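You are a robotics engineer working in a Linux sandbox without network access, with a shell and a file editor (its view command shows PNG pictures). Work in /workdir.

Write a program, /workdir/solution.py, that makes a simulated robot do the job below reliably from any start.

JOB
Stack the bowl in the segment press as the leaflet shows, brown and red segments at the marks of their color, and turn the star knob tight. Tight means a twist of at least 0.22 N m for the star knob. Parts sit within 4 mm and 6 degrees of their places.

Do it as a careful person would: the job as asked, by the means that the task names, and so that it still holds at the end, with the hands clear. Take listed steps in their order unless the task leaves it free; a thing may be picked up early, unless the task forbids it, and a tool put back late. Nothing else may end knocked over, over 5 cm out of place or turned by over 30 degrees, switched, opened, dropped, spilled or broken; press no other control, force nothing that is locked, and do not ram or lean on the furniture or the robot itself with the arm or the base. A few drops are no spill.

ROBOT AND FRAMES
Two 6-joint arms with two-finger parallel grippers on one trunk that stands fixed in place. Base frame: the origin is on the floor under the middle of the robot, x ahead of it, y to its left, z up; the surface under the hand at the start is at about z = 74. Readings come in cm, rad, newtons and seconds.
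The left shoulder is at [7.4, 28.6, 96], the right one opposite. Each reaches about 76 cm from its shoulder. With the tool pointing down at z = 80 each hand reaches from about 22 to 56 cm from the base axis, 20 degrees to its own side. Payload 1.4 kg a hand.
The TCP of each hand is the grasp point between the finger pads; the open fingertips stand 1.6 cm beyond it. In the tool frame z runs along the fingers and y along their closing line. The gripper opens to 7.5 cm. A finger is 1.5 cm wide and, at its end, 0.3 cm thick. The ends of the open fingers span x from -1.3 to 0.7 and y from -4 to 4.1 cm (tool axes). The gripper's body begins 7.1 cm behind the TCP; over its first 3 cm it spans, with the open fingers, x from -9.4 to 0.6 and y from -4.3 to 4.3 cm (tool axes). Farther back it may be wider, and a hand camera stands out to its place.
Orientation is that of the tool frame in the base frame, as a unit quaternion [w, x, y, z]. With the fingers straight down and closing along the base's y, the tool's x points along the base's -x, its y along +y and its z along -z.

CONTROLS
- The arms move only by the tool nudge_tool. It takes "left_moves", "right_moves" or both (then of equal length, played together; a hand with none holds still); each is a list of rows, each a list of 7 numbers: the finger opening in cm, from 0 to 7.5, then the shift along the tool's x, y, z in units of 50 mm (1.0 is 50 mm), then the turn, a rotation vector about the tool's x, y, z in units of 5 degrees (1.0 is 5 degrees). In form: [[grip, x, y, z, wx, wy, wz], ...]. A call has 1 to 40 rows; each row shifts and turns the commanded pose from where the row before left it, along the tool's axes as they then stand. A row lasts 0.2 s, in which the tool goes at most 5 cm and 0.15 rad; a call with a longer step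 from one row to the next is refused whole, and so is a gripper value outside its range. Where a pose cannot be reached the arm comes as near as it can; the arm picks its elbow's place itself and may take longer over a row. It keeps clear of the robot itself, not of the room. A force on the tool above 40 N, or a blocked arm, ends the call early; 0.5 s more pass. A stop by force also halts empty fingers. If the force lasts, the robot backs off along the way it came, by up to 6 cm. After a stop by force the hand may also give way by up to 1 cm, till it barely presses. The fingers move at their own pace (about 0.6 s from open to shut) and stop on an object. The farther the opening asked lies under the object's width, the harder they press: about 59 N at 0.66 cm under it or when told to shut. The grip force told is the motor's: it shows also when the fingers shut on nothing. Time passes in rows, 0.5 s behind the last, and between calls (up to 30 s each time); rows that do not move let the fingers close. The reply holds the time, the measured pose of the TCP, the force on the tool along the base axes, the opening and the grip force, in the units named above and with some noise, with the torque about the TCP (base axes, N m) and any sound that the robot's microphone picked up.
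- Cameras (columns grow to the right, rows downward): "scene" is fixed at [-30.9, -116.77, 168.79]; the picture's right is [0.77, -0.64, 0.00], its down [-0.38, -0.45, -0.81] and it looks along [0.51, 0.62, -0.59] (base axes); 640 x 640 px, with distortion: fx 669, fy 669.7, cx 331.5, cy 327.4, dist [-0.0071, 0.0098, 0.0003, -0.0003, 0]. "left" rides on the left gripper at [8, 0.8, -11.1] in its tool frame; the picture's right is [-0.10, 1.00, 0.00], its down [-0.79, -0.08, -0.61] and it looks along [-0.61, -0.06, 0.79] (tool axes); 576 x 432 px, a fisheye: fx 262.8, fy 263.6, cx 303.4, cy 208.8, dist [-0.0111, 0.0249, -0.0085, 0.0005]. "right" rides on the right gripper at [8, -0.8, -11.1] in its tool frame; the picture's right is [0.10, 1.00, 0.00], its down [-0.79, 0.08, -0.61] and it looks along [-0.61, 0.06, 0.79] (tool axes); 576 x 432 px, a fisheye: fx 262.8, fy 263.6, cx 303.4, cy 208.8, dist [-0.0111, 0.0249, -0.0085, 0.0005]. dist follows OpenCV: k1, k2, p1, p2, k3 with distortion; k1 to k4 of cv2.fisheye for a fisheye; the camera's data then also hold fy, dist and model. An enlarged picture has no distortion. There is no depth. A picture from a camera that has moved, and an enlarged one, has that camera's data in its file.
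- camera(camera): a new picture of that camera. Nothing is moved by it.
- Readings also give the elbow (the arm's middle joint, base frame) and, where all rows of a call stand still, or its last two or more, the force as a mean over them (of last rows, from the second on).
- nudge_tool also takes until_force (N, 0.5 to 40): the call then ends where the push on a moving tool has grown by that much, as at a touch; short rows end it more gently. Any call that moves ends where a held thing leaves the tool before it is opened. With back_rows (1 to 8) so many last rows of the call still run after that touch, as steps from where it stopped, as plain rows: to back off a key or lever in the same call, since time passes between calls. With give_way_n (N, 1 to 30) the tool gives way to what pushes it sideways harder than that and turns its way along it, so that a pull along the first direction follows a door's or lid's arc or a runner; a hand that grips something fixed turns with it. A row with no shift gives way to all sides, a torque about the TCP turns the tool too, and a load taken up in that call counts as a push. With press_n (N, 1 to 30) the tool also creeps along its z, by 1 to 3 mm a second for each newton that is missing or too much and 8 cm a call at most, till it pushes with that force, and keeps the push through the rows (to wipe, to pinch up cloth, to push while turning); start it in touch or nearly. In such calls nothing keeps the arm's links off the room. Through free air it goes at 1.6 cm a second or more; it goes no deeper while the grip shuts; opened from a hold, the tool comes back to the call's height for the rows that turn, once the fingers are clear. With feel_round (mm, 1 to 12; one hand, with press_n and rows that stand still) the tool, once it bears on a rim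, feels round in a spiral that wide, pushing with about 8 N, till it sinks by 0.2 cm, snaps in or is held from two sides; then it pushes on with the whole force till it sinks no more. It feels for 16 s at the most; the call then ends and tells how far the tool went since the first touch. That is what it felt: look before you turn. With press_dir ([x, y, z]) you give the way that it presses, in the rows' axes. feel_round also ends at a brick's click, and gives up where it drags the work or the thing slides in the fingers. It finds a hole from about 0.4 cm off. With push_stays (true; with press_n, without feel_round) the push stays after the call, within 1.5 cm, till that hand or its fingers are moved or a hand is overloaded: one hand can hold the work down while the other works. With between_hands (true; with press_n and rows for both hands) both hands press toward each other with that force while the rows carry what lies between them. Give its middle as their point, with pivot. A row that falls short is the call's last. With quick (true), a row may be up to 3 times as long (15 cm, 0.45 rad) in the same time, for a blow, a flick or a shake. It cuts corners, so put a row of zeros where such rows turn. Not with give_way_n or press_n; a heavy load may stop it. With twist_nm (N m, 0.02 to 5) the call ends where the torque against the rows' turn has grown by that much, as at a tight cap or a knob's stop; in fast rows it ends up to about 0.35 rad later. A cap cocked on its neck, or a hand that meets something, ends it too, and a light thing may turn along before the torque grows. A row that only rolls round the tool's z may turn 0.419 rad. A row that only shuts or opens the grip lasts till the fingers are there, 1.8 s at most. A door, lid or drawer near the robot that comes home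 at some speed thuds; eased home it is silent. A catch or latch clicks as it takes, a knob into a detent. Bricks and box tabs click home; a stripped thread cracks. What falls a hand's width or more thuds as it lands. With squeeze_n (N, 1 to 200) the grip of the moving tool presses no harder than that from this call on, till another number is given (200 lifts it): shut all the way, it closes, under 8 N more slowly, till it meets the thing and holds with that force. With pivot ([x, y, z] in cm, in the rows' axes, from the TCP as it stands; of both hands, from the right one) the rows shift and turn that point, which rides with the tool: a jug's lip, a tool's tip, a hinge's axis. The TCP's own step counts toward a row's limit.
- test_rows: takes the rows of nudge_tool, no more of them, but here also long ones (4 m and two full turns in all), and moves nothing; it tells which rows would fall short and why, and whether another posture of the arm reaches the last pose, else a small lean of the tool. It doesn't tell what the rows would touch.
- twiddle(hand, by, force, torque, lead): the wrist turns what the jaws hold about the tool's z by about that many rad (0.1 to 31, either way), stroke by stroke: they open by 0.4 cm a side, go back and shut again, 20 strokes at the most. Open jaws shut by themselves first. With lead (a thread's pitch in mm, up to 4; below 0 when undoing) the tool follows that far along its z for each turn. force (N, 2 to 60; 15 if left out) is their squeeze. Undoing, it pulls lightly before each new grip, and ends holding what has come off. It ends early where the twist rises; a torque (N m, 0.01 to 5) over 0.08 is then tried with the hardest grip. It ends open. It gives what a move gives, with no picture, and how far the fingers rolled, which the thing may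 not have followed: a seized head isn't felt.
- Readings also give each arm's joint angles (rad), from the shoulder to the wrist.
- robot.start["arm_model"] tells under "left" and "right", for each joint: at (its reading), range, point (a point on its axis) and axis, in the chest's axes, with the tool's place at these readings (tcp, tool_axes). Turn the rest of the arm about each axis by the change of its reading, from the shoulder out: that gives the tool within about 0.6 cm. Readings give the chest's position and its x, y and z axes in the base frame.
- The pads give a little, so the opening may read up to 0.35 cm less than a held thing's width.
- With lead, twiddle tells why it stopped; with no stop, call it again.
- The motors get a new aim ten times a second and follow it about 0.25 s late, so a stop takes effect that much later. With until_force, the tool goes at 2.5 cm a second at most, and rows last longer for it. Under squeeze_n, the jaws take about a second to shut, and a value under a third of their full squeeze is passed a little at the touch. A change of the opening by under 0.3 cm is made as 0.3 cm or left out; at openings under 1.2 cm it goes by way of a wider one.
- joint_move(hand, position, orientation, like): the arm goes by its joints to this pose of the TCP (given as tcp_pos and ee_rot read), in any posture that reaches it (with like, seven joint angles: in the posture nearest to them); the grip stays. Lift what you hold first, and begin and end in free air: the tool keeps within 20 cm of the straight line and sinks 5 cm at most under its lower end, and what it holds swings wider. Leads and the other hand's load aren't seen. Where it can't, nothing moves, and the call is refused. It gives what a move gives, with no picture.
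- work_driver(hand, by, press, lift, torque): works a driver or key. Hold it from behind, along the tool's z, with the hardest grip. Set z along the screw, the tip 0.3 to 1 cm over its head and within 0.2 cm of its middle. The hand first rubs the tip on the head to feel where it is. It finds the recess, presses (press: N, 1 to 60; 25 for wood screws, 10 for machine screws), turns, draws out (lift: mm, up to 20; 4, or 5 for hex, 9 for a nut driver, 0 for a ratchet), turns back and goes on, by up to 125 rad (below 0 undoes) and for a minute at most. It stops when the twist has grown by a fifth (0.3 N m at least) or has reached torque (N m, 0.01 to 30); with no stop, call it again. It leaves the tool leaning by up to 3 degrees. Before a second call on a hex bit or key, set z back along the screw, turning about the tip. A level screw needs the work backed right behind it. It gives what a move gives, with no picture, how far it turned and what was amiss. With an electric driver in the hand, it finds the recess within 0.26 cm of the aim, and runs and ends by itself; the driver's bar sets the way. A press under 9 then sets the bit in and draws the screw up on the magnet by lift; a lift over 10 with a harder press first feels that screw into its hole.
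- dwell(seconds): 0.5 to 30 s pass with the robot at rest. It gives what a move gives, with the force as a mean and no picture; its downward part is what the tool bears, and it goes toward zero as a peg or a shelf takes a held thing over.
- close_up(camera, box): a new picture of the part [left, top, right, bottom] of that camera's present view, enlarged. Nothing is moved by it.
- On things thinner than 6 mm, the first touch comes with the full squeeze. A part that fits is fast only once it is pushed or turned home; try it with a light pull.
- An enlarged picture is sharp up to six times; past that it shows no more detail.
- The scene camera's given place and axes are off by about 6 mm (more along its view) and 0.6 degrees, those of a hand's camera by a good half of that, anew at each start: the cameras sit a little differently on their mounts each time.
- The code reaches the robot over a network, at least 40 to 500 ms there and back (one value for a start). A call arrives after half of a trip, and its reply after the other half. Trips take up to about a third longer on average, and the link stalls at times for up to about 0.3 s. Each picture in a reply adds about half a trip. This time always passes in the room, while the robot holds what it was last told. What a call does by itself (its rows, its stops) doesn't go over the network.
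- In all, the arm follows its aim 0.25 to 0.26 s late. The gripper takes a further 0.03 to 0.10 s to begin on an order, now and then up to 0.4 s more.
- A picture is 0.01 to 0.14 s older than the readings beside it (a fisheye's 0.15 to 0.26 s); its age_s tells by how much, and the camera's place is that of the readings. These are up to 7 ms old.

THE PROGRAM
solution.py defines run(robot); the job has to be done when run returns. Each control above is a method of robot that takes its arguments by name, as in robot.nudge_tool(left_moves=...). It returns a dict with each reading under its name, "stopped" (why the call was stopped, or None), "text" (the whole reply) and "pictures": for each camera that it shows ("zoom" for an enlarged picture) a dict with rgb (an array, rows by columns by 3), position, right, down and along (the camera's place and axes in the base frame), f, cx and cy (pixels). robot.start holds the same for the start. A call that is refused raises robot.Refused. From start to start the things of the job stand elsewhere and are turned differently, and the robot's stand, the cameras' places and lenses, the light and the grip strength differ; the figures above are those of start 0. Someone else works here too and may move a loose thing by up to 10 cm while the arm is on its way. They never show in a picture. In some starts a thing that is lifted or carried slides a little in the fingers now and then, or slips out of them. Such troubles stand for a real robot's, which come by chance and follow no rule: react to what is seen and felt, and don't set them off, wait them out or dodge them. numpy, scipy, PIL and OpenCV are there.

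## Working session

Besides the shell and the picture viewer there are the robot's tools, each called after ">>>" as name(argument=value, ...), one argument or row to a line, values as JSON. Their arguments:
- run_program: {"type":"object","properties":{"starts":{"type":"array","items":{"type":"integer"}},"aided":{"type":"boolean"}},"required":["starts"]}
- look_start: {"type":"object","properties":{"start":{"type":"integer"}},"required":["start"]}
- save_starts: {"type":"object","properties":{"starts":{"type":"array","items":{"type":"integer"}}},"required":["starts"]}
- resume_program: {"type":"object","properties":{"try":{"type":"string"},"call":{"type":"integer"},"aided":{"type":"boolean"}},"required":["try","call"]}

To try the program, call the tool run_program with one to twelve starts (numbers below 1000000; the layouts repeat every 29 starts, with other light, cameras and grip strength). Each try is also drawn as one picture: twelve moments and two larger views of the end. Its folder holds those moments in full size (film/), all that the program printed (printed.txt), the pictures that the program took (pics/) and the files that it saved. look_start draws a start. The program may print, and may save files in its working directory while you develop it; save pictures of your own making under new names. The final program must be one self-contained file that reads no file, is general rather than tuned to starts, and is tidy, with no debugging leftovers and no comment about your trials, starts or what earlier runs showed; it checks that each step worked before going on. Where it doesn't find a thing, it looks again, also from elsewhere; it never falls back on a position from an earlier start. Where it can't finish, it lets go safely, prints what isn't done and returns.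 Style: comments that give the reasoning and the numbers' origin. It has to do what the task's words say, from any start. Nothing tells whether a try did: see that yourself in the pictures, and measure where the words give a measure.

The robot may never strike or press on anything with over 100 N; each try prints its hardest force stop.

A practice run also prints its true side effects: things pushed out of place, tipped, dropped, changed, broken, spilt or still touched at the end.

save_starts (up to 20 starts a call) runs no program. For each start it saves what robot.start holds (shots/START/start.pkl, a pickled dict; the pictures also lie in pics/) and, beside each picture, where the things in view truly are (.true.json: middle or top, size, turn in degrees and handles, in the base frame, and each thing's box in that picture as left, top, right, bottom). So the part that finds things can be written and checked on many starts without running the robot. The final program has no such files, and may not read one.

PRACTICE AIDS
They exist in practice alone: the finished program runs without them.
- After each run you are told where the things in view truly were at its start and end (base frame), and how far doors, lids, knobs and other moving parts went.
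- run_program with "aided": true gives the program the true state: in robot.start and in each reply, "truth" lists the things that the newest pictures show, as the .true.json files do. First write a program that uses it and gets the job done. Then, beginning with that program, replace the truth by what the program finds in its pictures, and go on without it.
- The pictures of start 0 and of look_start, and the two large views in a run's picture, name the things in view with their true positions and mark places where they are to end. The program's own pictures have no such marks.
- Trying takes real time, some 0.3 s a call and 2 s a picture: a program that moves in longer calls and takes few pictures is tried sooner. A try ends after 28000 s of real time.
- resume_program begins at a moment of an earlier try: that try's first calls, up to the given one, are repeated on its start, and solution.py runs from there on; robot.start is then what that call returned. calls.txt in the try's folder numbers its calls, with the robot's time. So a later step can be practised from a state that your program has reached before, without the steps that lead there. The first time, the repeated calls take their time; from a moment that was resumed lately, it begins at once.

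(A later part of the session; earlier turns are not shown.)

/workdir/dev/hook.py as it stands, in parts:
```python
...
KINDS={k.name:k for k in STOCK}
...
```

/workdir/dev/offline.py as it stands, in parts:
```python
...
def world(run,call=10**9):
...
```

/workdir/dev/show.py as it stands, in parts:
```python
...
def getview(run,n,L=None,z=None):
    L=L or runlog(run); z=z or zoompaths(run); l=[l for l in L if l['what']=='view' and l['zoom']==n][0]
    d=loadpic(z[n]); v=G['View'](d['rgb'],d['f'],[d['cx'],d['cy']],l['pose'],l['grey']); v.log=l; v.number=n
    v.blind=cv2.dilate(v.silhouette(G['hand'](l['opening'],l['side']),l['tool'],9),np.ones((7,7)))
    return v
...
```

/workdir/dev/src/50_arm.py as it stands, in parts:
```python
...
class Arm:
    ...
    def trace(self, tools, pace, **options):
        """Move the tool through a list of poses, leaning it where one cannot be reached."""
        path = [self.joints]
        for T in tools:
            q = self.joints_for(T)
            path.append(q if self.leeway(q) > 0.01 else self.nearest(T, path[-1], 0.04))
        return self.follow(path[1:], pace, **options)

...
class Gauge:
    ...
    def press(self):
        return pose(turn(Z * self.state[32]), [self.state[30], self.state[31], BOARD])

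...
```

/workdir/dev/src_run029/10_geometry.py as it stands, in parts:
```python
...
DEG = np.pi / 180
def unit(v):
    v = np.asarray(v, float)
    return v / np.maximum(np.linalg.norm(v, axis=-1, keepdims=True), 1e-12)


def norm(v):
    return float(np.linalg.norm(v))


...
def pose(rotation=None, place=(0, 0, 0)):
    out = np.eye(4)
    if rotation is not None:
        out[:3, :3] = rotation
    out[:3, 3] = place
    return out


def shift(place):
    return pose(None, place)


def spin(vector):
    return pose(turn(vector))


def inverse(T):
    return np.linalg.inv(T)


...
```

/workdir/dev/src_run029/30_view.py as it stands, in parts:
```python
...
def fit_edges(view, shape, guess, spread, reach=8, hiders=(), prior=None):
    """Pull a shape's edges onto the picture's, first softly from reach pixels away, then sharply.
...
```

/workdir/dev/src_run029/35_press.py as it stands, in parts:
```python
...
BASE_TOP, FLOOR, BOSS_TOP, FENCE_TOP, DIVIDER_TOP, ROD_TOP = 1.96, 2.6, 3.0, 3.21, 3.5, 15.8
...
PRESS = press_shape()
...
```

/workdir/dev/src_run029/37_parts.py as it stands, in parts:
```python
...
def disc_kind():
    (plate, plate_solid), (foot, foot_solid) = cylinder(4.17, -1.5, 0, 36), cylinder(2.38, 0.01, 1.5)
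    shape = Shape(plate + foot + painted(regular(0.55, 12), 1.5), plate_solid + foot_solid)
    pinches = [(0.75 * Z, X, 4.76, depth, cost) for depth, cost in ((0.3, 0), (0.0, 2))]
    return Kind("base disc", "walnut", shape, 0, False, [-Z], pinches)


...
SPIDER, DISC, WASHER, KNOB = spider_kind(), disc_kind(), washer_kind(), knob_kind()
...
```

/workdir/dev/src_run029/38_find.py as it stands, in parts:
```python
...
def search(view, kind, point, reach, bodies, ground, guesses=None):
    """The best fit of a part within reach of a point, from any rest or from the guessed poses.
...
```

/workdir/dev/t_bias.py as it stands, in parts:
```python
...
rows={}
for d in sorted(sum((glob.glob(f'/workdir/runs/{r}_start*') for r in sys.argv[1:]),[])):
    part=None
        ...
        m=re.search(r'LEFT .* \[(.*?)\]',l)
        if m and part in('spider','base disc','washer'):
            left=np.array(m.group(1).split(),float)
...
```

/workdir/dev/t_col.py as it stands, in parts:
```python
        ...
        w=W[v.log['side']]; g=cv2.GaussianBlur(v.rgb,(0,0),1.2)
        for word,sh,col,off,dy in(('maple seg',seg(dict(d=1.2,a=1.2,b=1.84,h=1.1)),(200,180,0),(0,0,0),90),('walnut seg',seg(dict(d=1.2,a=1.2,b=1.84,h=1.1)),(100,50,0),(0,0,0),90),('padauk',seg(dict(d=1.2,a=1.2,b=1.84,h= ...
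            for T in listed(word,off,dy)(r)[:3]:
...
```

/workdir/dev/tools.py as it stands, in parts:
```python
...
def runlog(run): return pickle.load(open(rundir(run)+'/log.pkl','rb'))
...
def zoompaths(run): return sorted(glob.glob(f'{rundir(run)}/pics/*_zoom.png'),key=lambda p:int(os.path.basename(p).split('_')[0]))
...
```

View /tmp/a.png

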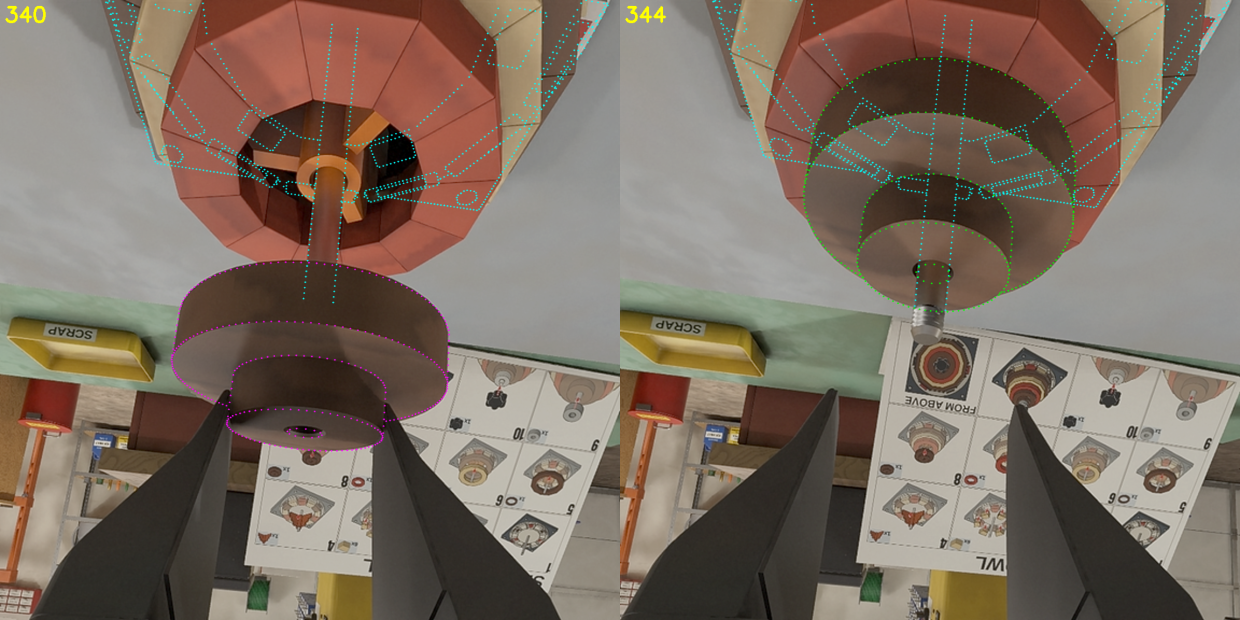

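```bash
cd /workdir/dev; cat > t_depth.py <<'E'
"""depth bias of seated parts against the press fit of the same picture"""
from offline import *
np.set_printoptions(suppress=True,linewidth=220,precision=2)
out=[]
runs=[os.path.basename(d) for r in sys.argv[1:] for d in sorted(glob.glob(f'/workdir/runs/{r}_start*'))]
seatz={'spider':3.3,'walnut ring':4.8,'maple ring':6.7,'padauk ring':8.6,'base disc':10.6,'washer':13.6}
order=list(seatz)
for d in runs:
    run=f"{int(d[:3])}_{d.split('start')[1]}"; L=runlog(run); z=zoompaths(run); job=world(run); room=job.room
    P={e['zoom']:e for e in L if e['what']=='fit' and e['tag']=='press'}
    for e in L:
        if e['what']=='fit' and e['tag']=='left' and e['kind'] in seatz and e['zoom'] in P and e['match']>.6:
            v=getview(run,e['zoom'],L,z); k=KINDS[e['kind']]; press=v.pose@P[e['zoom']]['pose']; T=v.pose@e['pose']
            seated=[t for t in room.things if t.seat is not None and (t.kind.name not in order or order.index(t.kind.name)<order.index(k.name)) and t.kind is not KNOB]
            hid=[(PRESS.solids,press)]+[(t.kind.solids,press@t.seat) for t in seated]
            f=fit_edges(v,k.shape,T,[.5,.5,.5,.005,.005,.03],5,hid)
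            own=fit_edges(v,PRESS,press,[.6,.6,.6,.012,.012,.03],6,hid[1:]+[(k.solids,T)])
            loc=(inverse(press)@f.pose)[:3,3]-Z*(seatz[k.name]+k.half); ray=press[:3,:3].T@unit(f.pose[:3,3]-v.eye)
            out.append((k.name,run,loc,ray,norm(f.pose[:3,3]-v.eye),own.count>170 and own.match>.45))
pickle.dump(out,open('/tmp/depth.pkl','wb'))
E
python3 t_depth.py 027 029; cat > t_depth2.py <<'E'
import pickle,numpy as np
np.set_printoptions(suppress=True,linewidth=220,precision=2)
out=pickle.load(open('/tmp/depth.pkl','rb'))
for name in dict.fromkeys(o[0] for o in out):
  for own in (True,False):
    rows=[o for o in out if o[0]==name and o[5]==own]
    if len(rows)<3: continue
    A=np.vstack([np.c_[o[3]*o[4]/100,[0,0,1]] for o in rows]); b=np.concatenate([o[2] for o in rows])
    x=np.linalg.lstsq(A,b,rcond=None)[0]; r=(b-A@x).reshape(-1,3)
    print(name,'own' if own else 'stack',len(rows),f'depth {x[0]:.2f}% dz {x[1]*10:.2f}mm','rms before',np.sqrt((b.reshape(-1,3)**2).mean(0))*10,'after',np.sqrt((r**2).mean(0))*10,'slant',np.degrees(np.arccos([-o[3][2] for o in rows])).round().astype(int)[:12])
E
python3 t_depth2.py
```

```text
spider own 23 depth -0.04% dz -0.19mm rms before [0.3  0.37 0.49] after [0.31 0.37 0.47] slant [17 52  3 50  6 12 10 17 25 51 50 49]
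walnut ring own 24 depth 0.24% dz 1.61mm rms before [0.78 0.65 1.22] after [0.75 0.64 0.16] slant [32 33 31 34 31 30 31 32 34 33 30 30]
maple ring own 24 depth -0.19% dz 0.87mm rms before [0.69 0.73 1.2 ] after [0.71 0.67 0.33] slant [39 32 37 43 36 36 37 39 32 37 44 35]
padauk ring own 22 depth 0.12% dz 0.64mm rms before [0.81 0.78 0.7 ] after [0.83 0.73 0.49] slant [62 36 58 36 59 62 59 56 37 35 63 49]
base disc own 21 depth -1.50% dz 0.11mm rms before [0.88 1.13 2.67] after [0.42 0.34 0.24] slant [21 21 14 25 18 25 14 42 16 19 23 45]
base disc stack 3 depth -1.20% dz -0.24mm rms before [0.49 1.84 0.96] after [0.49 0.88 0.05] slant [51 54 55]
washer own 23 depth -0.99% dz -1.32mm rms before [0.52 0.82 0.5 ] after [0.32 0.45 0.31] slant [25 24 24 25 24 26 24 26 26 23 23 23]
```

```bash
cd /workdir/dev; sed -i 's/cylinder(4.17, -1.5, 0, 36), cylinder(2.38, 0.01, 1.5)/cylinder(4.23, -1.5, 0, 36), cylinder(2.41, 0.01, 1.5)/; s/(0.75 \* Z, X, 4.76, depth, cost)/(0.75 * Z, X, 4.8, depth, cost)/' src/37_parts.py; grep -n "4.23\|4.8," src/37_parts.py; sed -i "s/e\['kind'\] in seatz and/e['kind'] in seatz and e['kind'] in os.environ.get('ONLY',e['kind']) and/" t_depth.py; ONLY='base disc' python3 t_depth.py 027 029; python3 t_depth2.py
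```

```text
94:    (plate, plate_solid), (foot, foot_solid) = cylinder(4.23, -1.5, 0, 36), cylinder(2.41, 0.01, 1.5)
96:    pinches = [(0.75 * Z, X, 4.8, depth, cost) for depth, cost in ((0.3, 0), (0.0, 2))]
base disc own 21 depth -0.14% dz 0.11mm rms before [0.42 0.37 0.43] after [0.42 0.34 0.25] slant [21 21 14 25 18 25 14 42 16 19 23 45]
base disc stack 3 depth 0.15% dz -0.26mm rms before [0.49 0.9  0.42] after [0.49 0.88 0.07] slant [51 54 55]
```

```bash
cd /workdir/dev; cat > t_depth3.py <<'E'
"""depth bias of seated segments against the press fit of the same picture"""
from offline import *
out=[]
runs=[os.path.basename(d) for r in sys.argv[1:] for d in sorted(glob.glob(f'/workdir/runs/{r}_start*'))]
for d in runs:
    run=f"{int(d[:3])}_{d.split('start')[1]}"; L=runlog(run); z=zoompaths(run); done=[]
    P={e['zoom']:e for e in L if e['what']=='fit' and e['tag']=='press'}
    for e in L:
        if e['what']=='fit' and e['tag']=='left' and 'segment' in e['kind'] and e['zoom'] in P and e['match']>.75:
            v=getview(run,e['zoom'],L,z); k=KINDS[e['kind']]; press=v.pose@P[e['zoom']]['pose']; T=v.pose@e['pose']
            hid=[(PRESS.solids,press)]+[(k.solids,press@S) for S in done if norm((press@S-T)[:3,3])>1]
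            f=fit_edges(v,k.shape,T,[.5,.5,.5,.005,.005,.03],5,hid); S=inverse(press)@f.pose; done.append(inverse(press)@T)
            a=round(np.arctan2(S[1,3],S[0,3])/(30*DEG))*30*DEG; B=inverse(press@spin(Z*a)@shift([6.69,0,FLOOR+1.1]))
            out.append((k.name,run,(B@f.pose)[:3,3],B[:3,:3]@unit(f.pose[:3,3]-v.eye),norm(f.pose[:3,3]-v.eye),True))
pickle.dump(out,open('/tmp/depth.pkl','wb'))
E
python3 t_depth3.py 029; python3 t_depth2.py; python3 - <<'E'
import glob,re,collections,numpy as np
c=collections.Counter(); att=collections.Counter()
for d in sorted(glob.glob('/workdir/runs/02[79]_start*')):
    for l in open(d+'/trace.txt'):
        if 'PLAN [' in l: part=re.search(r'\] ([a-z ]+) \[',l).group(1); downs=0
        if ' down [' in l: downs+=1
        m=re.search(r'stall \[(.*?)\]',l)
        if m and 'segment' in part: c[int(-float(m.group(1).split()[2])//2*2)]+=1
        if 'LEFT' in l and downs: att[part.split()[-1],downs]+=1; downs=0
print(sorted(c.items())); print(sorted(att.items()))
E
```

```text
walnut segment own 34 depth -0.42% dz -0.81mm rms before [0.35 1.24 1.57] after [0.35 1.13 1.59] slant [25 27 28 33 38 24 29 37 18 25 25 41]
padauk segment own 32 depth -0.80% dz -0.85mm rms before [0.4  1.33 1.27] after [0.4  0.91 1.3 ] slant [21 37 26 44 46 25 49 50 50 45 52 25]
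maple segment own 72 depth -0.34% dz -0.21mm rms before [0.46 0.51 0.7 ] after [0.47 0.43 0.59] slant [27 26 26 29 25 53 26 23 25 26 25 25]
[(0, 33), (2, 75), (4, 123), (6, 258), (8, 23), (10, 15), (12, 15), (14, 10), (18, 4), (20, 4), (24, 4), (30, 4)]
[(('disc', 1), 23), (('disc', 4), 1), (('ring', 1), 72), (('segment', 1), 219), (('segment', 2), 50), (('segment', 3), 14), (('segment', 4), 5), (('segment', 5), 3), (('spider', 1), 23), (('spider', 2), 1), (('washer', 1), 22), (('washer', 2), 1)]
```

```bash
cd /workdir/dev; awk '{z=substr($2,2)+0} z>=406&&z<=421' ../runs/029_start124/trace.txt | cut -c1-120; python3 show.py 29_124 3 420 crop=100,150,480,530 412 414 415 416 421 422
```

```text
1736.0 z406    held 0.69 350 [ 0.8  0.1 -0.1 -0.9  2.   0.1] open 4.22
1750.1 z409 gate [ 0.6  0.8 -7.4 -0.1 -0.5 -0.1]
1751.9 z410 gate [ 1.2  0.8 -5.7 -0.1 -0.6  0.1]
1753.8 z411 gate [ 0.7  0.4 -1.3 -0.1 -0.5  0.3]
1755.7 z412 gate [-0.2 -0.3 -0.4 -0.2 -0.2  0.3]
1757.7 z412   step [-0.3  0.3 -2.2 -0.   0.2 -0.1] [12.5  3.8  2.3]
1759.2 z412   step [-0.3  0.2 -2.2 -0.   0.3 -0.1] [12.5  4.4  3.8]
1759.2 z413   stall [-0.3  0.7 -2.  -0.1  0.3 -0.1] [-0.4  0.9  0. ]
1759.2 z414 down [-0.4  0.6 -2.  -0.1  0.3  0.1]
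1773.8 z415 thread [-12.5   8.1   0.8   1.    2.3   3.9]
1776.3 z415 pull [-1.5  1.   5.9 -0.   0.4  0. ]
1786.3 z417 gate [-0.1 -1.4 -7.8 -0.3 -0.5 -0.2]
1788.4 z418 gate [ 3.7  2.1 -4.3  0.7 -1.2  0.2]
1790.4 z419 gate [ 3.9  0.9  0.8  0.5 -1.8  0.2]
1792.8 z420 gate [ 0.  -0.3  5.3  0.5 -0.6 -1.3]
1792.8 z421 down [ 0.  -0.3 -0.1  0.5 -0.5 -1.3]
1792.8 z421    !! nudge_tool stopped in row 35 (right hand): the torque grew by the amount asked
```

View /tmp/a.png

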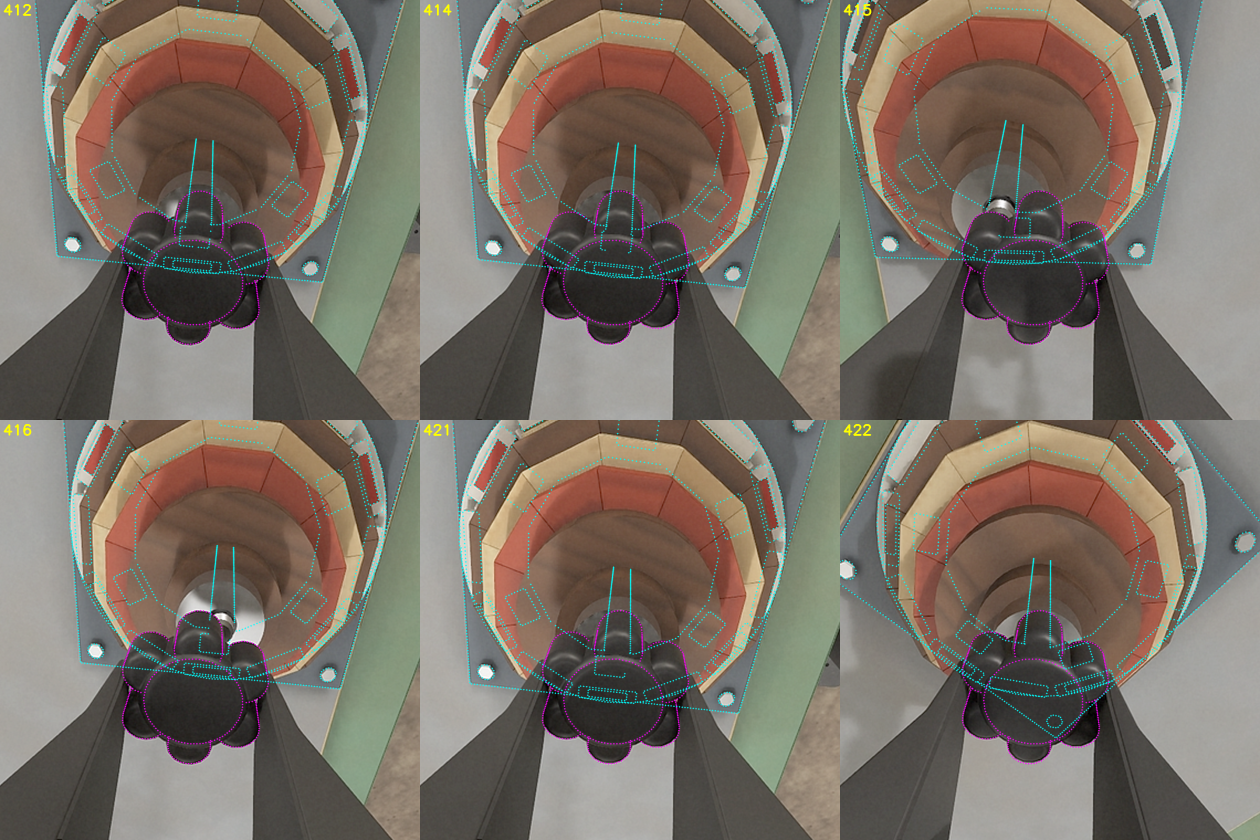

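```bash
cd /workdir/dev; cat t_truth.py; python3 t_truth.py 025; python3 t_truth.py 027; t(){ awk -v a=$2 -v b=$3 '{z=substr($2,2)+0} z>=a&&z<=b' ../runs/029_start$1/trace.txt | grep -v " step \| gate " | cut -c1-${4:-150}; echo; }; t 109 78 86; t 126 98 105
```

```text
"""python3 t_truth.py RUNPREFIX..: things near the press whose last truth is not a seated one"""
from offline import *
for pre in sys.argv[1:]:
  for d in sorted(glob.glob(f'/workdir/runs/{pre}_start*')):
    L=pickle.load(open(d+'/log.pkl','rb')); last={}; press=None; hist=[]
    for l in L:
        if l['what']=='view' and l.get('truth'):
            p=[x for x in l['truth'] if 'press' in x['name']]
            if p: press=p[0]
            if press is None: continue
            c=np.array(press.get('centre',press.get('top')))[:2]
            for x in l['truth']:
                if 'centre' in x and 'segment' in x['name'] and 'press' not in x['name']:
                    r=norm(np.array(x['centre'][:2])-c)
                    if r<8.5 and x['centre'][2]<79.75 and (x['centre'][2]>79.25 or min(x['tilt'],180-x['tilt'])>3): hist.append((l['zoom'],x['name'][0],round(r,1),x['centre'][2],x['tilt']))
    runs=[]
    for h in hist:
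        if runs and h[0]-runs[-1][-1][0]<12 and h[1]==runs[-1][-1][1]: runs[-1].append(h)
        else: runs.append([h])
    print(d[-11:],[(r[0][0],r[-1]) for r in runs if len(r)>8])
025_start61 []
025_start63 []
025_start64 []
025_start66 [(169, (221, 'm', 6.9, 79.7, 2)), (255, (292, 'w', 6.5, 79.7, 24)), (297, (311, 'w', 6.5, 79.7, 24)), (316, (343, 'w', 6.5, 79.6, 24)), (350, (402, 'w', 6.7, 79.6, 15))]
025_start68 []
025_start72 []
025_start75 [(55, (87, 'p', 6.8, 79.7, 1))]
025_start76 []
025_start79 [(58, (98, 'w', 6.6, 79.6, 10))]
025_start82 [(153, (170, 'p', 6.8, 79.7, 2))]
025_start83 []
025_start84 []
27_start100 [(77, (94, 'w', 6.8, 79.7, 1))]
27_start102 []
27_start103 []
27_start106 [(87, (120, 'w', 6.7, 79.5, 0))]
027_start87 []
027_start88 []
027_start89 []
027_start91 []
027_start94 [(168, (183, 'm', 6.6, 79.3, 2))]
027_start96 []
027_start98 []
027_start99 []
 284.1 z78   stall [ 1.2  1.4 -4.9  0.6 -0.1 -0.3] [1.5 1.8 0. ]
 285.6 z79   stall [ 1.1  1.4 -4.9  0.9  0.  -0.3] [2.5 3.1 0. ]
 287.7 z80   stall [ 1.   1.4 -4.9  0.9  0.1 -0.2] [2.5 3.1 0. ]
 289.2 z81   stall [ 1.   1.4 -4.9  0.9  0.1 -0.2] [2.4 3.2 0. ]
 289.2 z82 down [ 1.   1.3 -4.9  0.9  0.1 -0.2]

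 347.1 z100   stall [ 1.5 -0.6 -1.8  0.1 -1.7  0.1] [ 1.9 -0.7  0. ]
 347.1 z101 down [ 1.5 -0.6 -1.8  0.1 -1.7  0.1]
 353.4 z102 LEFT walnut segment [0.5 0.1 0.1 0.4 0.3 0.1] 0.79 96
 353.4 z102 PLAN [call 232] walnut segment [43.4  8.1 76.9] t1 lean 21 pinch 0 right -> seat 60 effort 0 lean 20 cost 12 cpu 51 wall 682
 359.1 z103    refit TARGET walnut segment [43.4  8.1 76.9] 0.97 [ 3.6 -3.2 -0.5  0.2 -0.2  0.1]
 370.6 z104    held 0.92 122 [-0.8  0.2 -0.9  0.2  1.8  0. ] open 2.32
 370.6 z104 REPLAN False
 370.6 z104   -> right -> [31.8  4.2] t5 effort 1 lean 15
```

```bash
cd /workdir/dev; cat build.py; wc -l src/*; cat src/80_job.py
```

```text
"""python3 dev/build.py [extra dev files]: concatenates src/ (+ dev files) into solution.py"""
import glob,sys
parts=[open(p).read() for p in sorted(glob.glob('/workdir/dev/src/*.py'))]+[open('/workdir/dev/'+p).read() for p in sys.argv[1:]]
text='\n\n\n'.join(p.strip('\n') for p in parts)+'\n'
compile(text,'solution.py','exec'); open('/workdir/solution.py','w').write(text); print(text.count('\n'),'lines')
    86 src/10_geometry.py
   128 src/20_shapes.py
   253 src/30_view.py
    94 src/35_press.py
   126 src/37_parts.py
   305 src/38_find.py
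   104 src/40_chain.py
    39 src/45_hand.py
   294 src/50_arm.py
   157 src/55_room.py
   217 src/60_plan.py
   306 src/70_sight.py
   476 src/80_job.py
  2585 total
# ---------------------------------------------------------------------------------------------
# The job: carrying the parts to their seats in the leaflet's order, and turning the knob.
# ---------------------------------------------------------------------------------------------
SQUEEZE = 50  # N; at half of that, a segment that touches a rim turns between the pads
ROLL = 1.85  # the wrist rolls by 2.06 either way
KNOB_GRIP = pose(DOWN, 1.45 * Z)  # the fingertips reach to the underside of the lobes


def leaflet():
    """The seats, step by step. Heights add up from the parts' own; a ring meets the spider's step at its rim.

    The knob's seat is where it stands on the start of the thread.
    """
    pockets = [Seat(kind, FLOOR, 6.69, angle, DIVIDER_TOP)
               for kind, angle in zip([PADAUK, MAPLE, WALNUT, MAPLE] * 3, POCKETS)]
    rings = [[Seat(kind, 4.8 + 1.9 * level, rim=5.75 + 1.93 * level)] for level, kind in enumerate(RINGS)]
    return [pockets[::2], pockets[1::2], [Seat(SPIDER, 3.3, angle=60 * DEG)], *rings,
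            [Seat(DISC, 10.6)], [Seat(WASHER, 13.6)], [Seat(KNOB, 15.6)]]


class Slipped(Exception):
    """The part has left the fingers."""


class Job(Lookout):
    def __init__(self, robot):
        super().__init__(robot)
        self.steps, self.tight = leaflet(), False

    def open_seats(self):
        """The empty seats of the first step that is not done."""
        return next(filter(None, ([seat for seat in step if seat.thing is None] for step in self.steps)), [])

    def work(self):
        for _ in range(100):  # 19 parts, some of which are carried twice or need a second attempt
            if self.open_seats():
                self.carry(self.choose(self.open_seats()))
            elif self.tighten(self.steps[-1][0]):
                return
        raise Stuck("too many attempts failed")

    def finish(self):
        """Put down what is still held, and take the hands away."""
        for arm in self.arms:
            if arm.load:
                self.set_aside(arm.load)
        for arm in self.arms:
            self.travel(arm, self.overhead(arm, 55 * DEG))

    def undone(self):
        missing = collections.Counter(seat.kind.name for step in self.steps for seat in step if seat.thing is None)
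        return [f"{count} x {name} not in the press" for name, count in missing.items()] + \
            ["the star knob is not tight"] * (not self.tight)

    # ----- Choosing and taking a part -----

    def choose(self, seats):
        """The cheapest carry that serves these seats. If there is none, the parts are looked at anew."""
        room = self.room
        wanted = [t for t in room.things if t.seat is None and any(seat.kind is t.kind for seat in seats)]
        for attempt in range(4):
            for thing in room.things:
                if attempt and thing in wanted and not thing.lost:
                    self.review(thing)
                if thing.lost and (thing in wanted or thing.pose is not None) and (attempt or not thing.hunted):
                    self.hunt(thing, attempt > 1)
                    thing.hunted = thing.lost
            plan = self.best_plan([thing for thing in wanted if not thing.lost], seats)
            if plan:
                return plan
            if wanted[0].kind in RINGS and not wanted[0].lost:
                self.draw_nearer(wanted[0])
        raise Stuck(f"no way was found to bring a {wanted[0].kind.name} to the press")

    def best_plan(self, things, seats):
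        """A part that lies loose on the press goes first; parts that have given trouble go last."""
        def distance(thing):
            return norm((thing.pose - self.room.press)[:2, 3])

        things, plans = [thing for thing in things if distance(thing) < 9.5] or things, []
        for effort in range(4):
            for thing in sorted(things, key=lambda thing: distance(thing) + 20 * thing.failures):
                plans.append(Plan(self.room, thing, self.seats_for(thing, seats), effort))
                if effort and plans[-1].cost < np.inf:
                    break
            best = min(plans, key=lambda plan: plan.cost + 3 * plan.thing.failures, default=None)
            if best and best.cost < (np.inf if effort else 1.7 * CARRY_COST):
                return best
        return None

    def seats_for(self, thing, seats):
        loose = [t.body for t in self.room.things if t.seat is None and not t.lost and t is not thing]
        return [seat for seat in seats if seat.kind is thing.kind
                and all(apart((seat.kind.solids, self.room.press @ seat.pose), body, 0.1) > -0.1 for body in loose)]

    def draw_nearer(self, ring):
        """Hook a ring that lies too far off to be gripped, and draw it over the board toward the arm."""
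        arm = self.nearest_arm(ring.pose[:3, 3])
        if norm((ring.pose[:3, 3] - arm.foot)[:2]) < 55:  # then distance is not what hinders
            return
        tool, pull = hook_for(self.room, arm, ring)
        if tool is not None and self.travel(arm, arm.joints_for(shift(Z * HOVER) @ tool)):
            self.observe(arm, arm.look_round(), ring)
            tool, pull = hook_for(self.room, arm, ring)
            say("HOOK", tool is not None and tool[:3, 3], tool is not None and tool[:3, 2], pull)
        if tool is not None and not ring.lost and self.travel(arm, arm.joints_for(shift(Z * HOVER) @ tool)):
            if not arm.glide(tool, 0.25, free=False) and not arm.glide(shift(pull) @ tool, 0.15, free=False):
                ring.pose = shift(pull - unit(pull)) @ ring.pose  # the fingers meet its wall after about 1 cm
            arm.glide(shift(Z * HOVER) @ arm.tool)

    def carry(self, plan):
        arm, thing = plan.arm, plan.thing
        try:
            if self.pick(plan):
                self.deliver(plan)
        except Slipped:
            thing.pose, thing.lost, arm.load = arm.tool @ inverse(plan.grip), True, None
            arm.set_grip(plan.pinch.width + plan.spare(plan.seat)[0])
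            arm.glide(shift(Z * 2) @ arm.tool)

    def pick(self, plan):
        """Take the thing as planned and lift it. Returns whether the fingers closed on it."""
        arm, thing, kind, width = plan.arm, plan.thing, plan.thing.kind, plan.pinch.width
        thing.failures += 1
        thing.spurned.append(thing.pose @ plan.grip)
        arm.grip = width + plan.spare()[0]
        for _ in range(3):
            expected = thing.pose @ plan.grip
            if not self.travel(arm, arm.joints_for(shift(approach(kind, thing.pose, expected)) @ expected)):
                return False
            self.observe(arm, arm.look_round(), thing)
            plan.obstacles, tool = self.room.obstacles(thing), thing.pose @ plan.grip
            miss = gap(expected, tool)
            if thing.lost or norm(miss[3:]) > 0.3 or not plan.is_clear(arm, thing.pose, plan.grip, width):
                thing.failures -= 0.7
                thing.spurned.pop()
                return False
            if norm(miss[:3]) < 1.2:
                break
        away, lift = approach(kind, thing.pose, tool), self.room.lift(thing)
        stopped = arm.glide(shift(2.5 * unit(away)) @ tool, still=0, free=False) or arm.glide(shift(0.25 * Z) @ tool)
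        if not stopped:
            arm.settle(tool, 0.12)
            grip = inverse(thing.pose) @ arm.tool
            # Closing centres the part.
            plan.grip = grip @ shift(Y * carry(inverse(grip) @ plan.grip, Z * TIP)[1])
            arm.set_grip(0.0, squeeze_n=SQUEEZE)
        if stopped or not self.holds(plan):
            arm.set_grip(width + plan.spare()[0])
            arm.glide(shift(away) @ arm.tool)
            return False
        arm.load, grip, level = plan, plan.grip, thing.pose[2, 3] - kind.drop(thing.pose)
        arm.glide(shift(Z * lift) @ arm.tool, free=lift == HOVER)
        _, fit = self.inspect(plan, -1)
        slid = norm(carry(plan.grip - grip, Z * (TIP - 0.5)))  # at the middle of the pads
        if (fit.match < 0.3 or slid > 1.3) and thing.failures < 3:  # it might fall on the way
            self.put_down(plan, level)
        return arm.load is not None

    def holds(self, plan):
        return max(plan.pinch.width - 0.9, 0.2) < plan.arm.opening < plan.pinch.width + 0.7

    def inspect(self, plan, doubt):
        """Make sure that the part is still held, and see how. Returns the picture and the fit."""
        if plan.arm.interrupted:
            plan.arm.set_grip(0.0)
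        if not self.holds(plan):
            raise Slipped
        view = plan.arm.look_round()
        return view, self.see_held(view, plan, doubt)

    # ----- Carrying it, and putting it down on the board -----

    def deliver(self, plan):
        """Bring the held part to where it is to go. If the grip will not do for that, plan anew with it."""
        arm, aside, sought = plan.arm, False, False
        for _ in range(7):
            tool, plan.obstacles = self.release_pose(plan), self.room.obstacles(plan.thing)
            # A part that sits crooked between the pads will not stay so.
            aside |= bool(plan.seat) and abs(abs(plan.grip[2, 1]) - abs(plan.pinch.closing[2])) > 0.15
            if aside or not plan.is_clear(arm, tool @ inverse(plan.grip), plan.grip, plan.pinch.width, plan.seat):
                if not self.replan(plan, aside):
                    break
                tool = self.release_pose(plan)
            above = shift(Z * (plan.seat.arrival if plan.seat else HOVER)) @ tool
            q = arm.joints_for(above)
            arrived = self.travel(arm, q if arm.leeway(q) > 0.03 else arm.nearest(above, arm.joints))
            if arrived and plan.seat and not sought and self.see_press(arm, arm.look_round(), plan.thing) is None:
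                sought, aside = True, False
                self.seek_press()
            elif arrived and (self.insert(plan) if plan.seat else self.lay_down(plan)):
                return
            else:
                aside = not arm.interrupted
            self.inspect(plan, -1)
        self.set_aside(plan)

    def release_pose(self, plan):
        """The tool's pose for letting go, with the grip as it truly is."""
        kind = plan.thing.kind
        if plan.seat:
            return kind.like(self.room.press @ plan.seat.pose, plan.tool @ inverse(plan.grip)) @ plan.grip
        T = plan.target
        return shift(Z * (BOARD + kind.drop(T) - T[2, 3])) @ kind.like(T, plan.tool @ inverse(plan.grip)) @ plan.grip

    def replan(self, plan, aside):
        seats = self.seats_for(plan.thing, self.open_seats())
        for effort in range(3):
            other = Plan(self.room, plan.thing, seats, effort, plan, aside)
            if other.cost < np.inf:
                plan.seat, plan.tool, plan.target, plan.effort = other.seat, other.tool, other.target, effort
                return True
        return False

    def let_go(self, plan, away):
        """Open as widely as there is room for, since the hand sways by some mm as it starts to rise, and leave."""
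        arm, bodies = plan.arm, self.room.bodies()

        def closeness(opening):
            return sum(np.exp(-4 * apart((hand(opening, arm.side), arm.tool), body, 1.5)) for body in bodies)

        arm.load = None
        arm.set_grip(min(np.minimum(plan.pinch.width + np.array([0.7, 1.3, 1.9, 2.5]), 7.5), key=closeness))
        arm.glide(shift(away) @ arm.tool, free=False)

    def lay_down(self, plan):
        arm, thing, kind = plan.arm, plan.thing, plan.thing.kind
        self.observe(arm, self.inspect(plan, 0.05)[0], held=thing)
        arm.glide(shift(Z * (BOARD + kind.drop(thing.pose) - thing.pose[2, 3])) @ arm.tool, 0.25, free=False)
        T = arm.tool @ inverse(plan.grip)
        R = turn_onto(T[:3, :3] @ kind.nearest_rest(T)[0], -Z) @ T[:3, :3]
        T = pose(R, [*T[:2, 3], BOARD + kind.drop(R)])
        self.let_go(plan, approach(kind, T, arm.tool))
        thing.pose, thing.failures, thing.spurned = T, min(thing.failures, 0.5), []
        self.observe(arm, arm.look_round(), thing)
        return True

    def set_aside(self, plan):
        """Put the part on a free spot, tilted as it is or with the fingers straight down; failing that, where it is.

        If the fingers reach beyond it, it is let go a little above the board.
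        """
        arm, thing, kind, air = plan.arm, plan.thing, plan.thing.kind, 0
        plan.obstacles = self.room.obstacles(thing)
        for height, spot, R, yaw in itertools.product((0, 0.6, 1.5), self.room.free_spots(thing),
                                                      (arm.tool[:3, :3], DOWN), POCKETS):
            T = pose(turn(Z * yaw) @ R @ plan.grip[:3, :3].T, spot)
            T = shift(Z * (kind.drop(T) + height)) @ T
            if plan.is_clear(arm, T, plan.grip, plan.pinch.width) and \
                    self.travel(arm, arm.joints_for(shift(Z * HOVER) @ T @ plan.grip)):
                air = height
                break
        self.put_down(plan, BOARD + air)

    def put_down(self, plan, level):
        """Lower the part as it hangs until it touches or reaches that level, and let go. It is looked for anew."""
        arm, thing = plan.arm, plan.thing
        T = arm.tool @ inverse(plan.grip)
        arm.glide(shift(Z * (level + thing.kind.drop(T) - T[2, 3])) @ arm.tool, 0.2, free=False, until_force=25)
        thing.pose = arm.tool @ inverse(plan.grip)
        self.let_go(plan, Z * HOVER)
        thing.lost = True

    # ----- Putting it into the press -----

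    def sight(self, plan, doubt=0.25):
        """From one picture: the grip, and the pose that the part is to have in its seat."""
        arm, thing = plan.arm, plan.thing
        press = self.see_press(arm, self.inspect(plan, doubt)[0], thing)
        thing.pose = arm.tool @ inverse(plan.grip)
        return thing.kind.like((self.room.press if press is None else press) @ plan.seat.pose, thing.pose)

    def steer(self, plan, goal, **options):
        """A small move of the held part toward a pose, judged at the middle of its underside."""
        point = carry(plan.arm.tool @ inverse(plan.grip), -Z * plan.thing.kind.half)
        return plan.arm.correct(goal @ plan.grip, point=point, **options)

    def miss(self, plan, goal):
        """The step that would bring the middle of the held part's underside to where a pose has it."""
        below = shift(-Z * plan.thing.kind.half)
        return gap(plan.arm.tool @ inverse(plan.grip) @ below, goal @ below)

    def height(self, plan, target):
        return (inverse(target) @ plan.arm.tool @ inverse(plan.grip))[2, 3]

    def line_up(self, plan, target, offset):
        """Come down to the gate in short steps, so that most joints keep their way while errors are taken out."""
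        up = plan.seat.gate
        plan.arm.glide(shift(Z * (up + 1.0) + offset) @ target @ plan.grip)
        for height in (0.6, 0.25, 0, 0, 0, 0, None):
            target = self.sight(plan)
            miss = self.miss(plan, shift(offset) @ target @ shift(Z * up))
            say("gate", miss * MM)
            if height is None or norm(miss[:2]) < plan.seat.play and norm(miss[3:]) < 0.03 and miss[2] > -0.45:
                break
            if not self.steer(plan, shift(offset) @ target @ shift(Z * (up + height))) and not height:
                break
        return target

    def enter(self, plan, target, offset):
        """Go down past the rim. Returns the seat's pose as seen anew, and whether the part went in.

        The arm presses with 15 N for each cm that it is held back, so it is led by half a cm at the most. Where
        the part stands on the rim, it is led sideways too, further each time, until friction lets it slide in.
        """
        end, stalls = max(plan.seat.gate - 1.3, 0), 0
        while stalls < 4 and self.height(plan, target) > end + 0.12:
            before, lead = self.height(plan, target), 0.25 if stalls else 0.5
            goal = shift(offset) @ target @ shift(Z * max(before - lead, end - 0.08))
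            self.steer(plan, goal, pace=0.12, free=False)
            say("  step", self.miss(plan, target @ shift(Z * end)) * MM, plan.arm.force)
            if self.height(plan, target) > before - 0.1:
                stalls, target = stalls + 1, self.sight(plan)
                miss = self.miss(plan, target)
                offset = offset + 1.3 * miss[:3] * [1, 1, 0]
                offset *= min(1, 0.4 / max(norm(offset), 1e-6))
                say("  stall", miss * MM, offset * 10)
                if norm(miss[3:]) > 0.1 or -miss[2] < end + 0.25:
                    break
            else:
                offset = 0.5 * offset
        target = self.sight(plan)
        say("down", self.miss(plan, target @ shift(Z * end)) * MM)
        return target, self.height(plan, target) < end + (0.45 if end else 0.25)

    def sink(self, plan, target):
        """Lower the part from the rim into its seat, as far as it goes. Returns the seat's pose as last seen.

        Pushed from one side, a bore locks on the rod, and the arm would shove the loose press. So the steps are
        short at first, and once 3.5 cm of the rod guide the part, the grip is eased so that it can right itself.
        """
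        arm, stalls = plan.arm, 0
        while stalls < 3 and self.height(plan, target) > 0.15:
            before = self.height(plan, target)
            depth = plan.seat.gate - before
            step = min(0.4 + 0.4 * depth, 2.2, before - 0.5) if before > 1 else before + 0.08
            arm.glide(shift(Z * (before - step)) @ target @ plan.grip, 0.2, free=False,
                      squeeze_n=15 if depth > 3.5 else SQUEEZE)
            if plan.seat.gate > 1.3:
                say("  sink", self.miss(plan, target) * MM, arm.force, arm.squeeze)
            if before - self.height(plan, target) < max(0.15, 0.3 * step):
                if before < 0.6:
                    break
                arm.follow([arm.joints], free=False)  # takes the load off
                stalls, target = stalls + 1, self.sight(plan, 0.05)
        return target

    def insert(self, plan):
        """Put the held part into its seat and let go. Returns False if it is still held, over the seat."""
        arm, thing, kind, seat = plan.arm, plan.thing, plan.thing.kind, plan.seat
        if (arm.tool @ inverse(plan.grip))[2, 2] < 0:  # either side will do, but heights count along the part's z
            plan.grip = spin(X * np.pi) @ plan.grip
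        for attempt in range(5):
            if kind is KNOB:  # once it is on the thread, turning it back would turn the press
                self.wind(arm, plan.grip, seat.pose[2, 3] + seat.arrival, 30 * DEG - ROLL, 1)
            offset = polar(0.08 * (attempt > 1), 2.1 * attempt)
            target = self.line_up(plan, self.sight(plan, 0.03 - 0.1 * attempt), offset)
            target, entered = self.enter(plan, target, offset)
            if entered and (kind is not KNOB or self.start_thread(plan)):
                break
            arm.glide(shift(Z * (seat.arrival - self.height(plan, target))) @ arm.tool)
        else:
            seat.spurned.append(arm.tool)
            return False
        if kind is KNOB:
            self.let_go(plan, 0 * Z)
            thing.seat, seat.thing = inverse(self.room.press) @ thing.pose, thing
            return True
        target = self.sink(plan, target)
        if seat.gate > 1.3:
            target = self.sight(plan)
            say("seat", gap(thing.pose, target) * MM, arm.force)
        self.let_go(plan, Z * max(HOVER, approach(kind, target, arm.tool)[2]))
        thing.pose = target
        self.confirm(arm, thing, seat)
        return True

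    def confirm(self, arm, thing, seat):
        """Count a part as seated if a picture shows it well within the 4 mm and 6 degrees allowed."""
        point, share = thing.pose[:3, 3], 0.8 if thing.failures < 2 else 0.92
        for _ in itertools.chain([None], self.visit(arm, point, 20, 3)):
            view = arm.look_round()
            press = self.see_press(arm, view)
            if press is None:
                self.seek_press()
                thing.pose = thing.kind.like(self.room.press @ seat.pose, thing.pose)
                continue
            fit, miss = self.sits(view, press, thing, seat)
            say("LEFT", thing.kind.name, miss * MM, fit.match, fit.count)
            notefit("left", view, thing.kind.name, fit)
            if fit.match > 0.5 and norm(miss[:3]) < share * 0.4 and norm(miss[3:]) < share * 6 * DEG:
                thing.seat, seat.thing = thing.kind.like(seat.pose, inverse(self.room.press) @ fit.pose), thing
                return
            if fit.match > 0.7:  # plainly askew, so it is to be picked up again
                thing.pose = fit.pose
                return
        thing.lost = True

    # ----- The star knob -----

    def roll(self, arm):
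        """How far the hand is rolled clockwise from the way in which its arm points at the press."""
        return wrap(np.arctan2(*(self.room.press[:3, 3] - arm.foot)[1::-1]) - yaw_of(arm.tool[:3, :3] @ DOWN))

    def wind(self, arm, grip, height, roll, pace, **options):
        """Take the hand round the rod to that roll, as if it held the knob with its middle at that height."""
        yaw, angle = yaw_of(arm.tool @ inverse(grip)), roll - self.roll(arm)
        place = self.room.press[:3, 3] + Z * height
        return arm.trace([pose(turn(Z * (yaw - part)), place) @ grip
                          for part in np.linspace(0, angle, int(abs(angle) / 0.15) + 2)[1:]], pace, **options)

    def start_thread(self, plan):
        """Turn the held knob forward under a light push. Returns whether it is then seen or felt to be on the rod."""
        arm = plan.arm
        self.wind(arm, plan.grip, plan.seat.pose[2, 3] - 0.15, ROLL, 0.6, free=False, twist_nm=0.2)
        miss = self.miss(plan, self.sight(plan))
        say("thread", miss * MM)
        if norm(miss[:2]) < 0.17 and miss[2] > -0.15:
            return True
        before = arm.tool
        arm.glide(shift(Z * 0.8) @ before, 0.15, free=False)  # a pull of 12 N at the most
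        say("pull", gap(before, arm.tool) * MM)
        return arm.tool[2, 3] < before[2, 3] + 0.4

    def tighten(self, seat):
        """Run the knob down in light, quick strokes, and tighten it in a firm, slow one. Returns whether it is tight.

        Stops on torque leave out the joints' friction, so one at 0.35 N m is safely over the 0.22 asked for.
        """
        thing, press = seat.thing, self.room.press
        arm = min(self.arms, key=lambda arm: norm(arm.foot - press[:3, 3]))
        height, snug = seat.pose[2, 3] - 0.4, False  # half way down the thread's free length
        tool = pose(turn(Z * np.arctan2(*(press[:3, 3] - arm.foot)[1::-1])), press[:3, 3] + Z * height) @ KNOB_GRIP
        arm.set_grip(6.2)
        if norm((arm.tool - tool)[:3, 3]) > 1.5:
            if not self.travel(arm, arm.nearest(shift(Z * 3.5) @ tool, self.overhead(arm, 0))) or arm.glide(tool):
                return False
        for _ in range(24):
            self.wind(arm, KNOB_GRIP, height, -0.8 if snug else 30 * DEG - ROLL, 1)
            seen = self.see_knob(arm, thing)
            if seen:  # with two lobes on each pad, it neither turns as they close nor rolls out from between them
                askew = wrap(yaw_of(arm.tool) - yaw_of(thing.pose), 60 * DEG)
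                self.wind(arm, KNOB_GRIP, height, self.roll(arm) + askew, 0.5)
            self.wind(arm, KNOB_GRIP, height, self.roll(arm), 0.3)
            arm.set_grip(0.0, squeeze_n=40 if snug else 12)
            if not 2.6 < arm.opening < 5.2:
                thing.lost, thing.seat, seat.thing = True, None, None
            elif snug:
                stopped = self.wind(arm, KNOB_GRIP, height - 0.1, self.roll(arm) + 0.45, 0.09, free=False, twist_nm=0.35)
                self.tight, snug = "torque" in (stopped or ""), False
            else:
                snug = bool(self.wind(arm, KNOB_GRIP, height - 0.1, ROLL, 0.7, free=False, twist_nm=0.15))
            say("stroke", thing.seat is not None and thing.seat[:3, 3] * 10, seen, snug, self.tight, arm.opening)
            arm.set_grip(6.2)
            if self.tight or thing.lost:
                break
        arm.glide(shift(Z * 3.5) @ arm.tool, free=False)
        if self.tight and self.see_knob(arm, thing) and thing.seat[2, 3] > height:
            self.tight = False
            raise Stuck("the star knob has jammed before it reached the washer")
        say("knob at", thing.seat is not None and thing.seat[:3, 3] * 10)
        return self.tight


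def run(robot):
    job = Job(robot)
    try:
        try:
            job.prepare()
            job.work()
        finally:
            job.finish()
    except (Stuck, robot.Refused) as reason:
        print("Stopped:", reason)
    for item in job.undone():
        print("Not done:", item)
```

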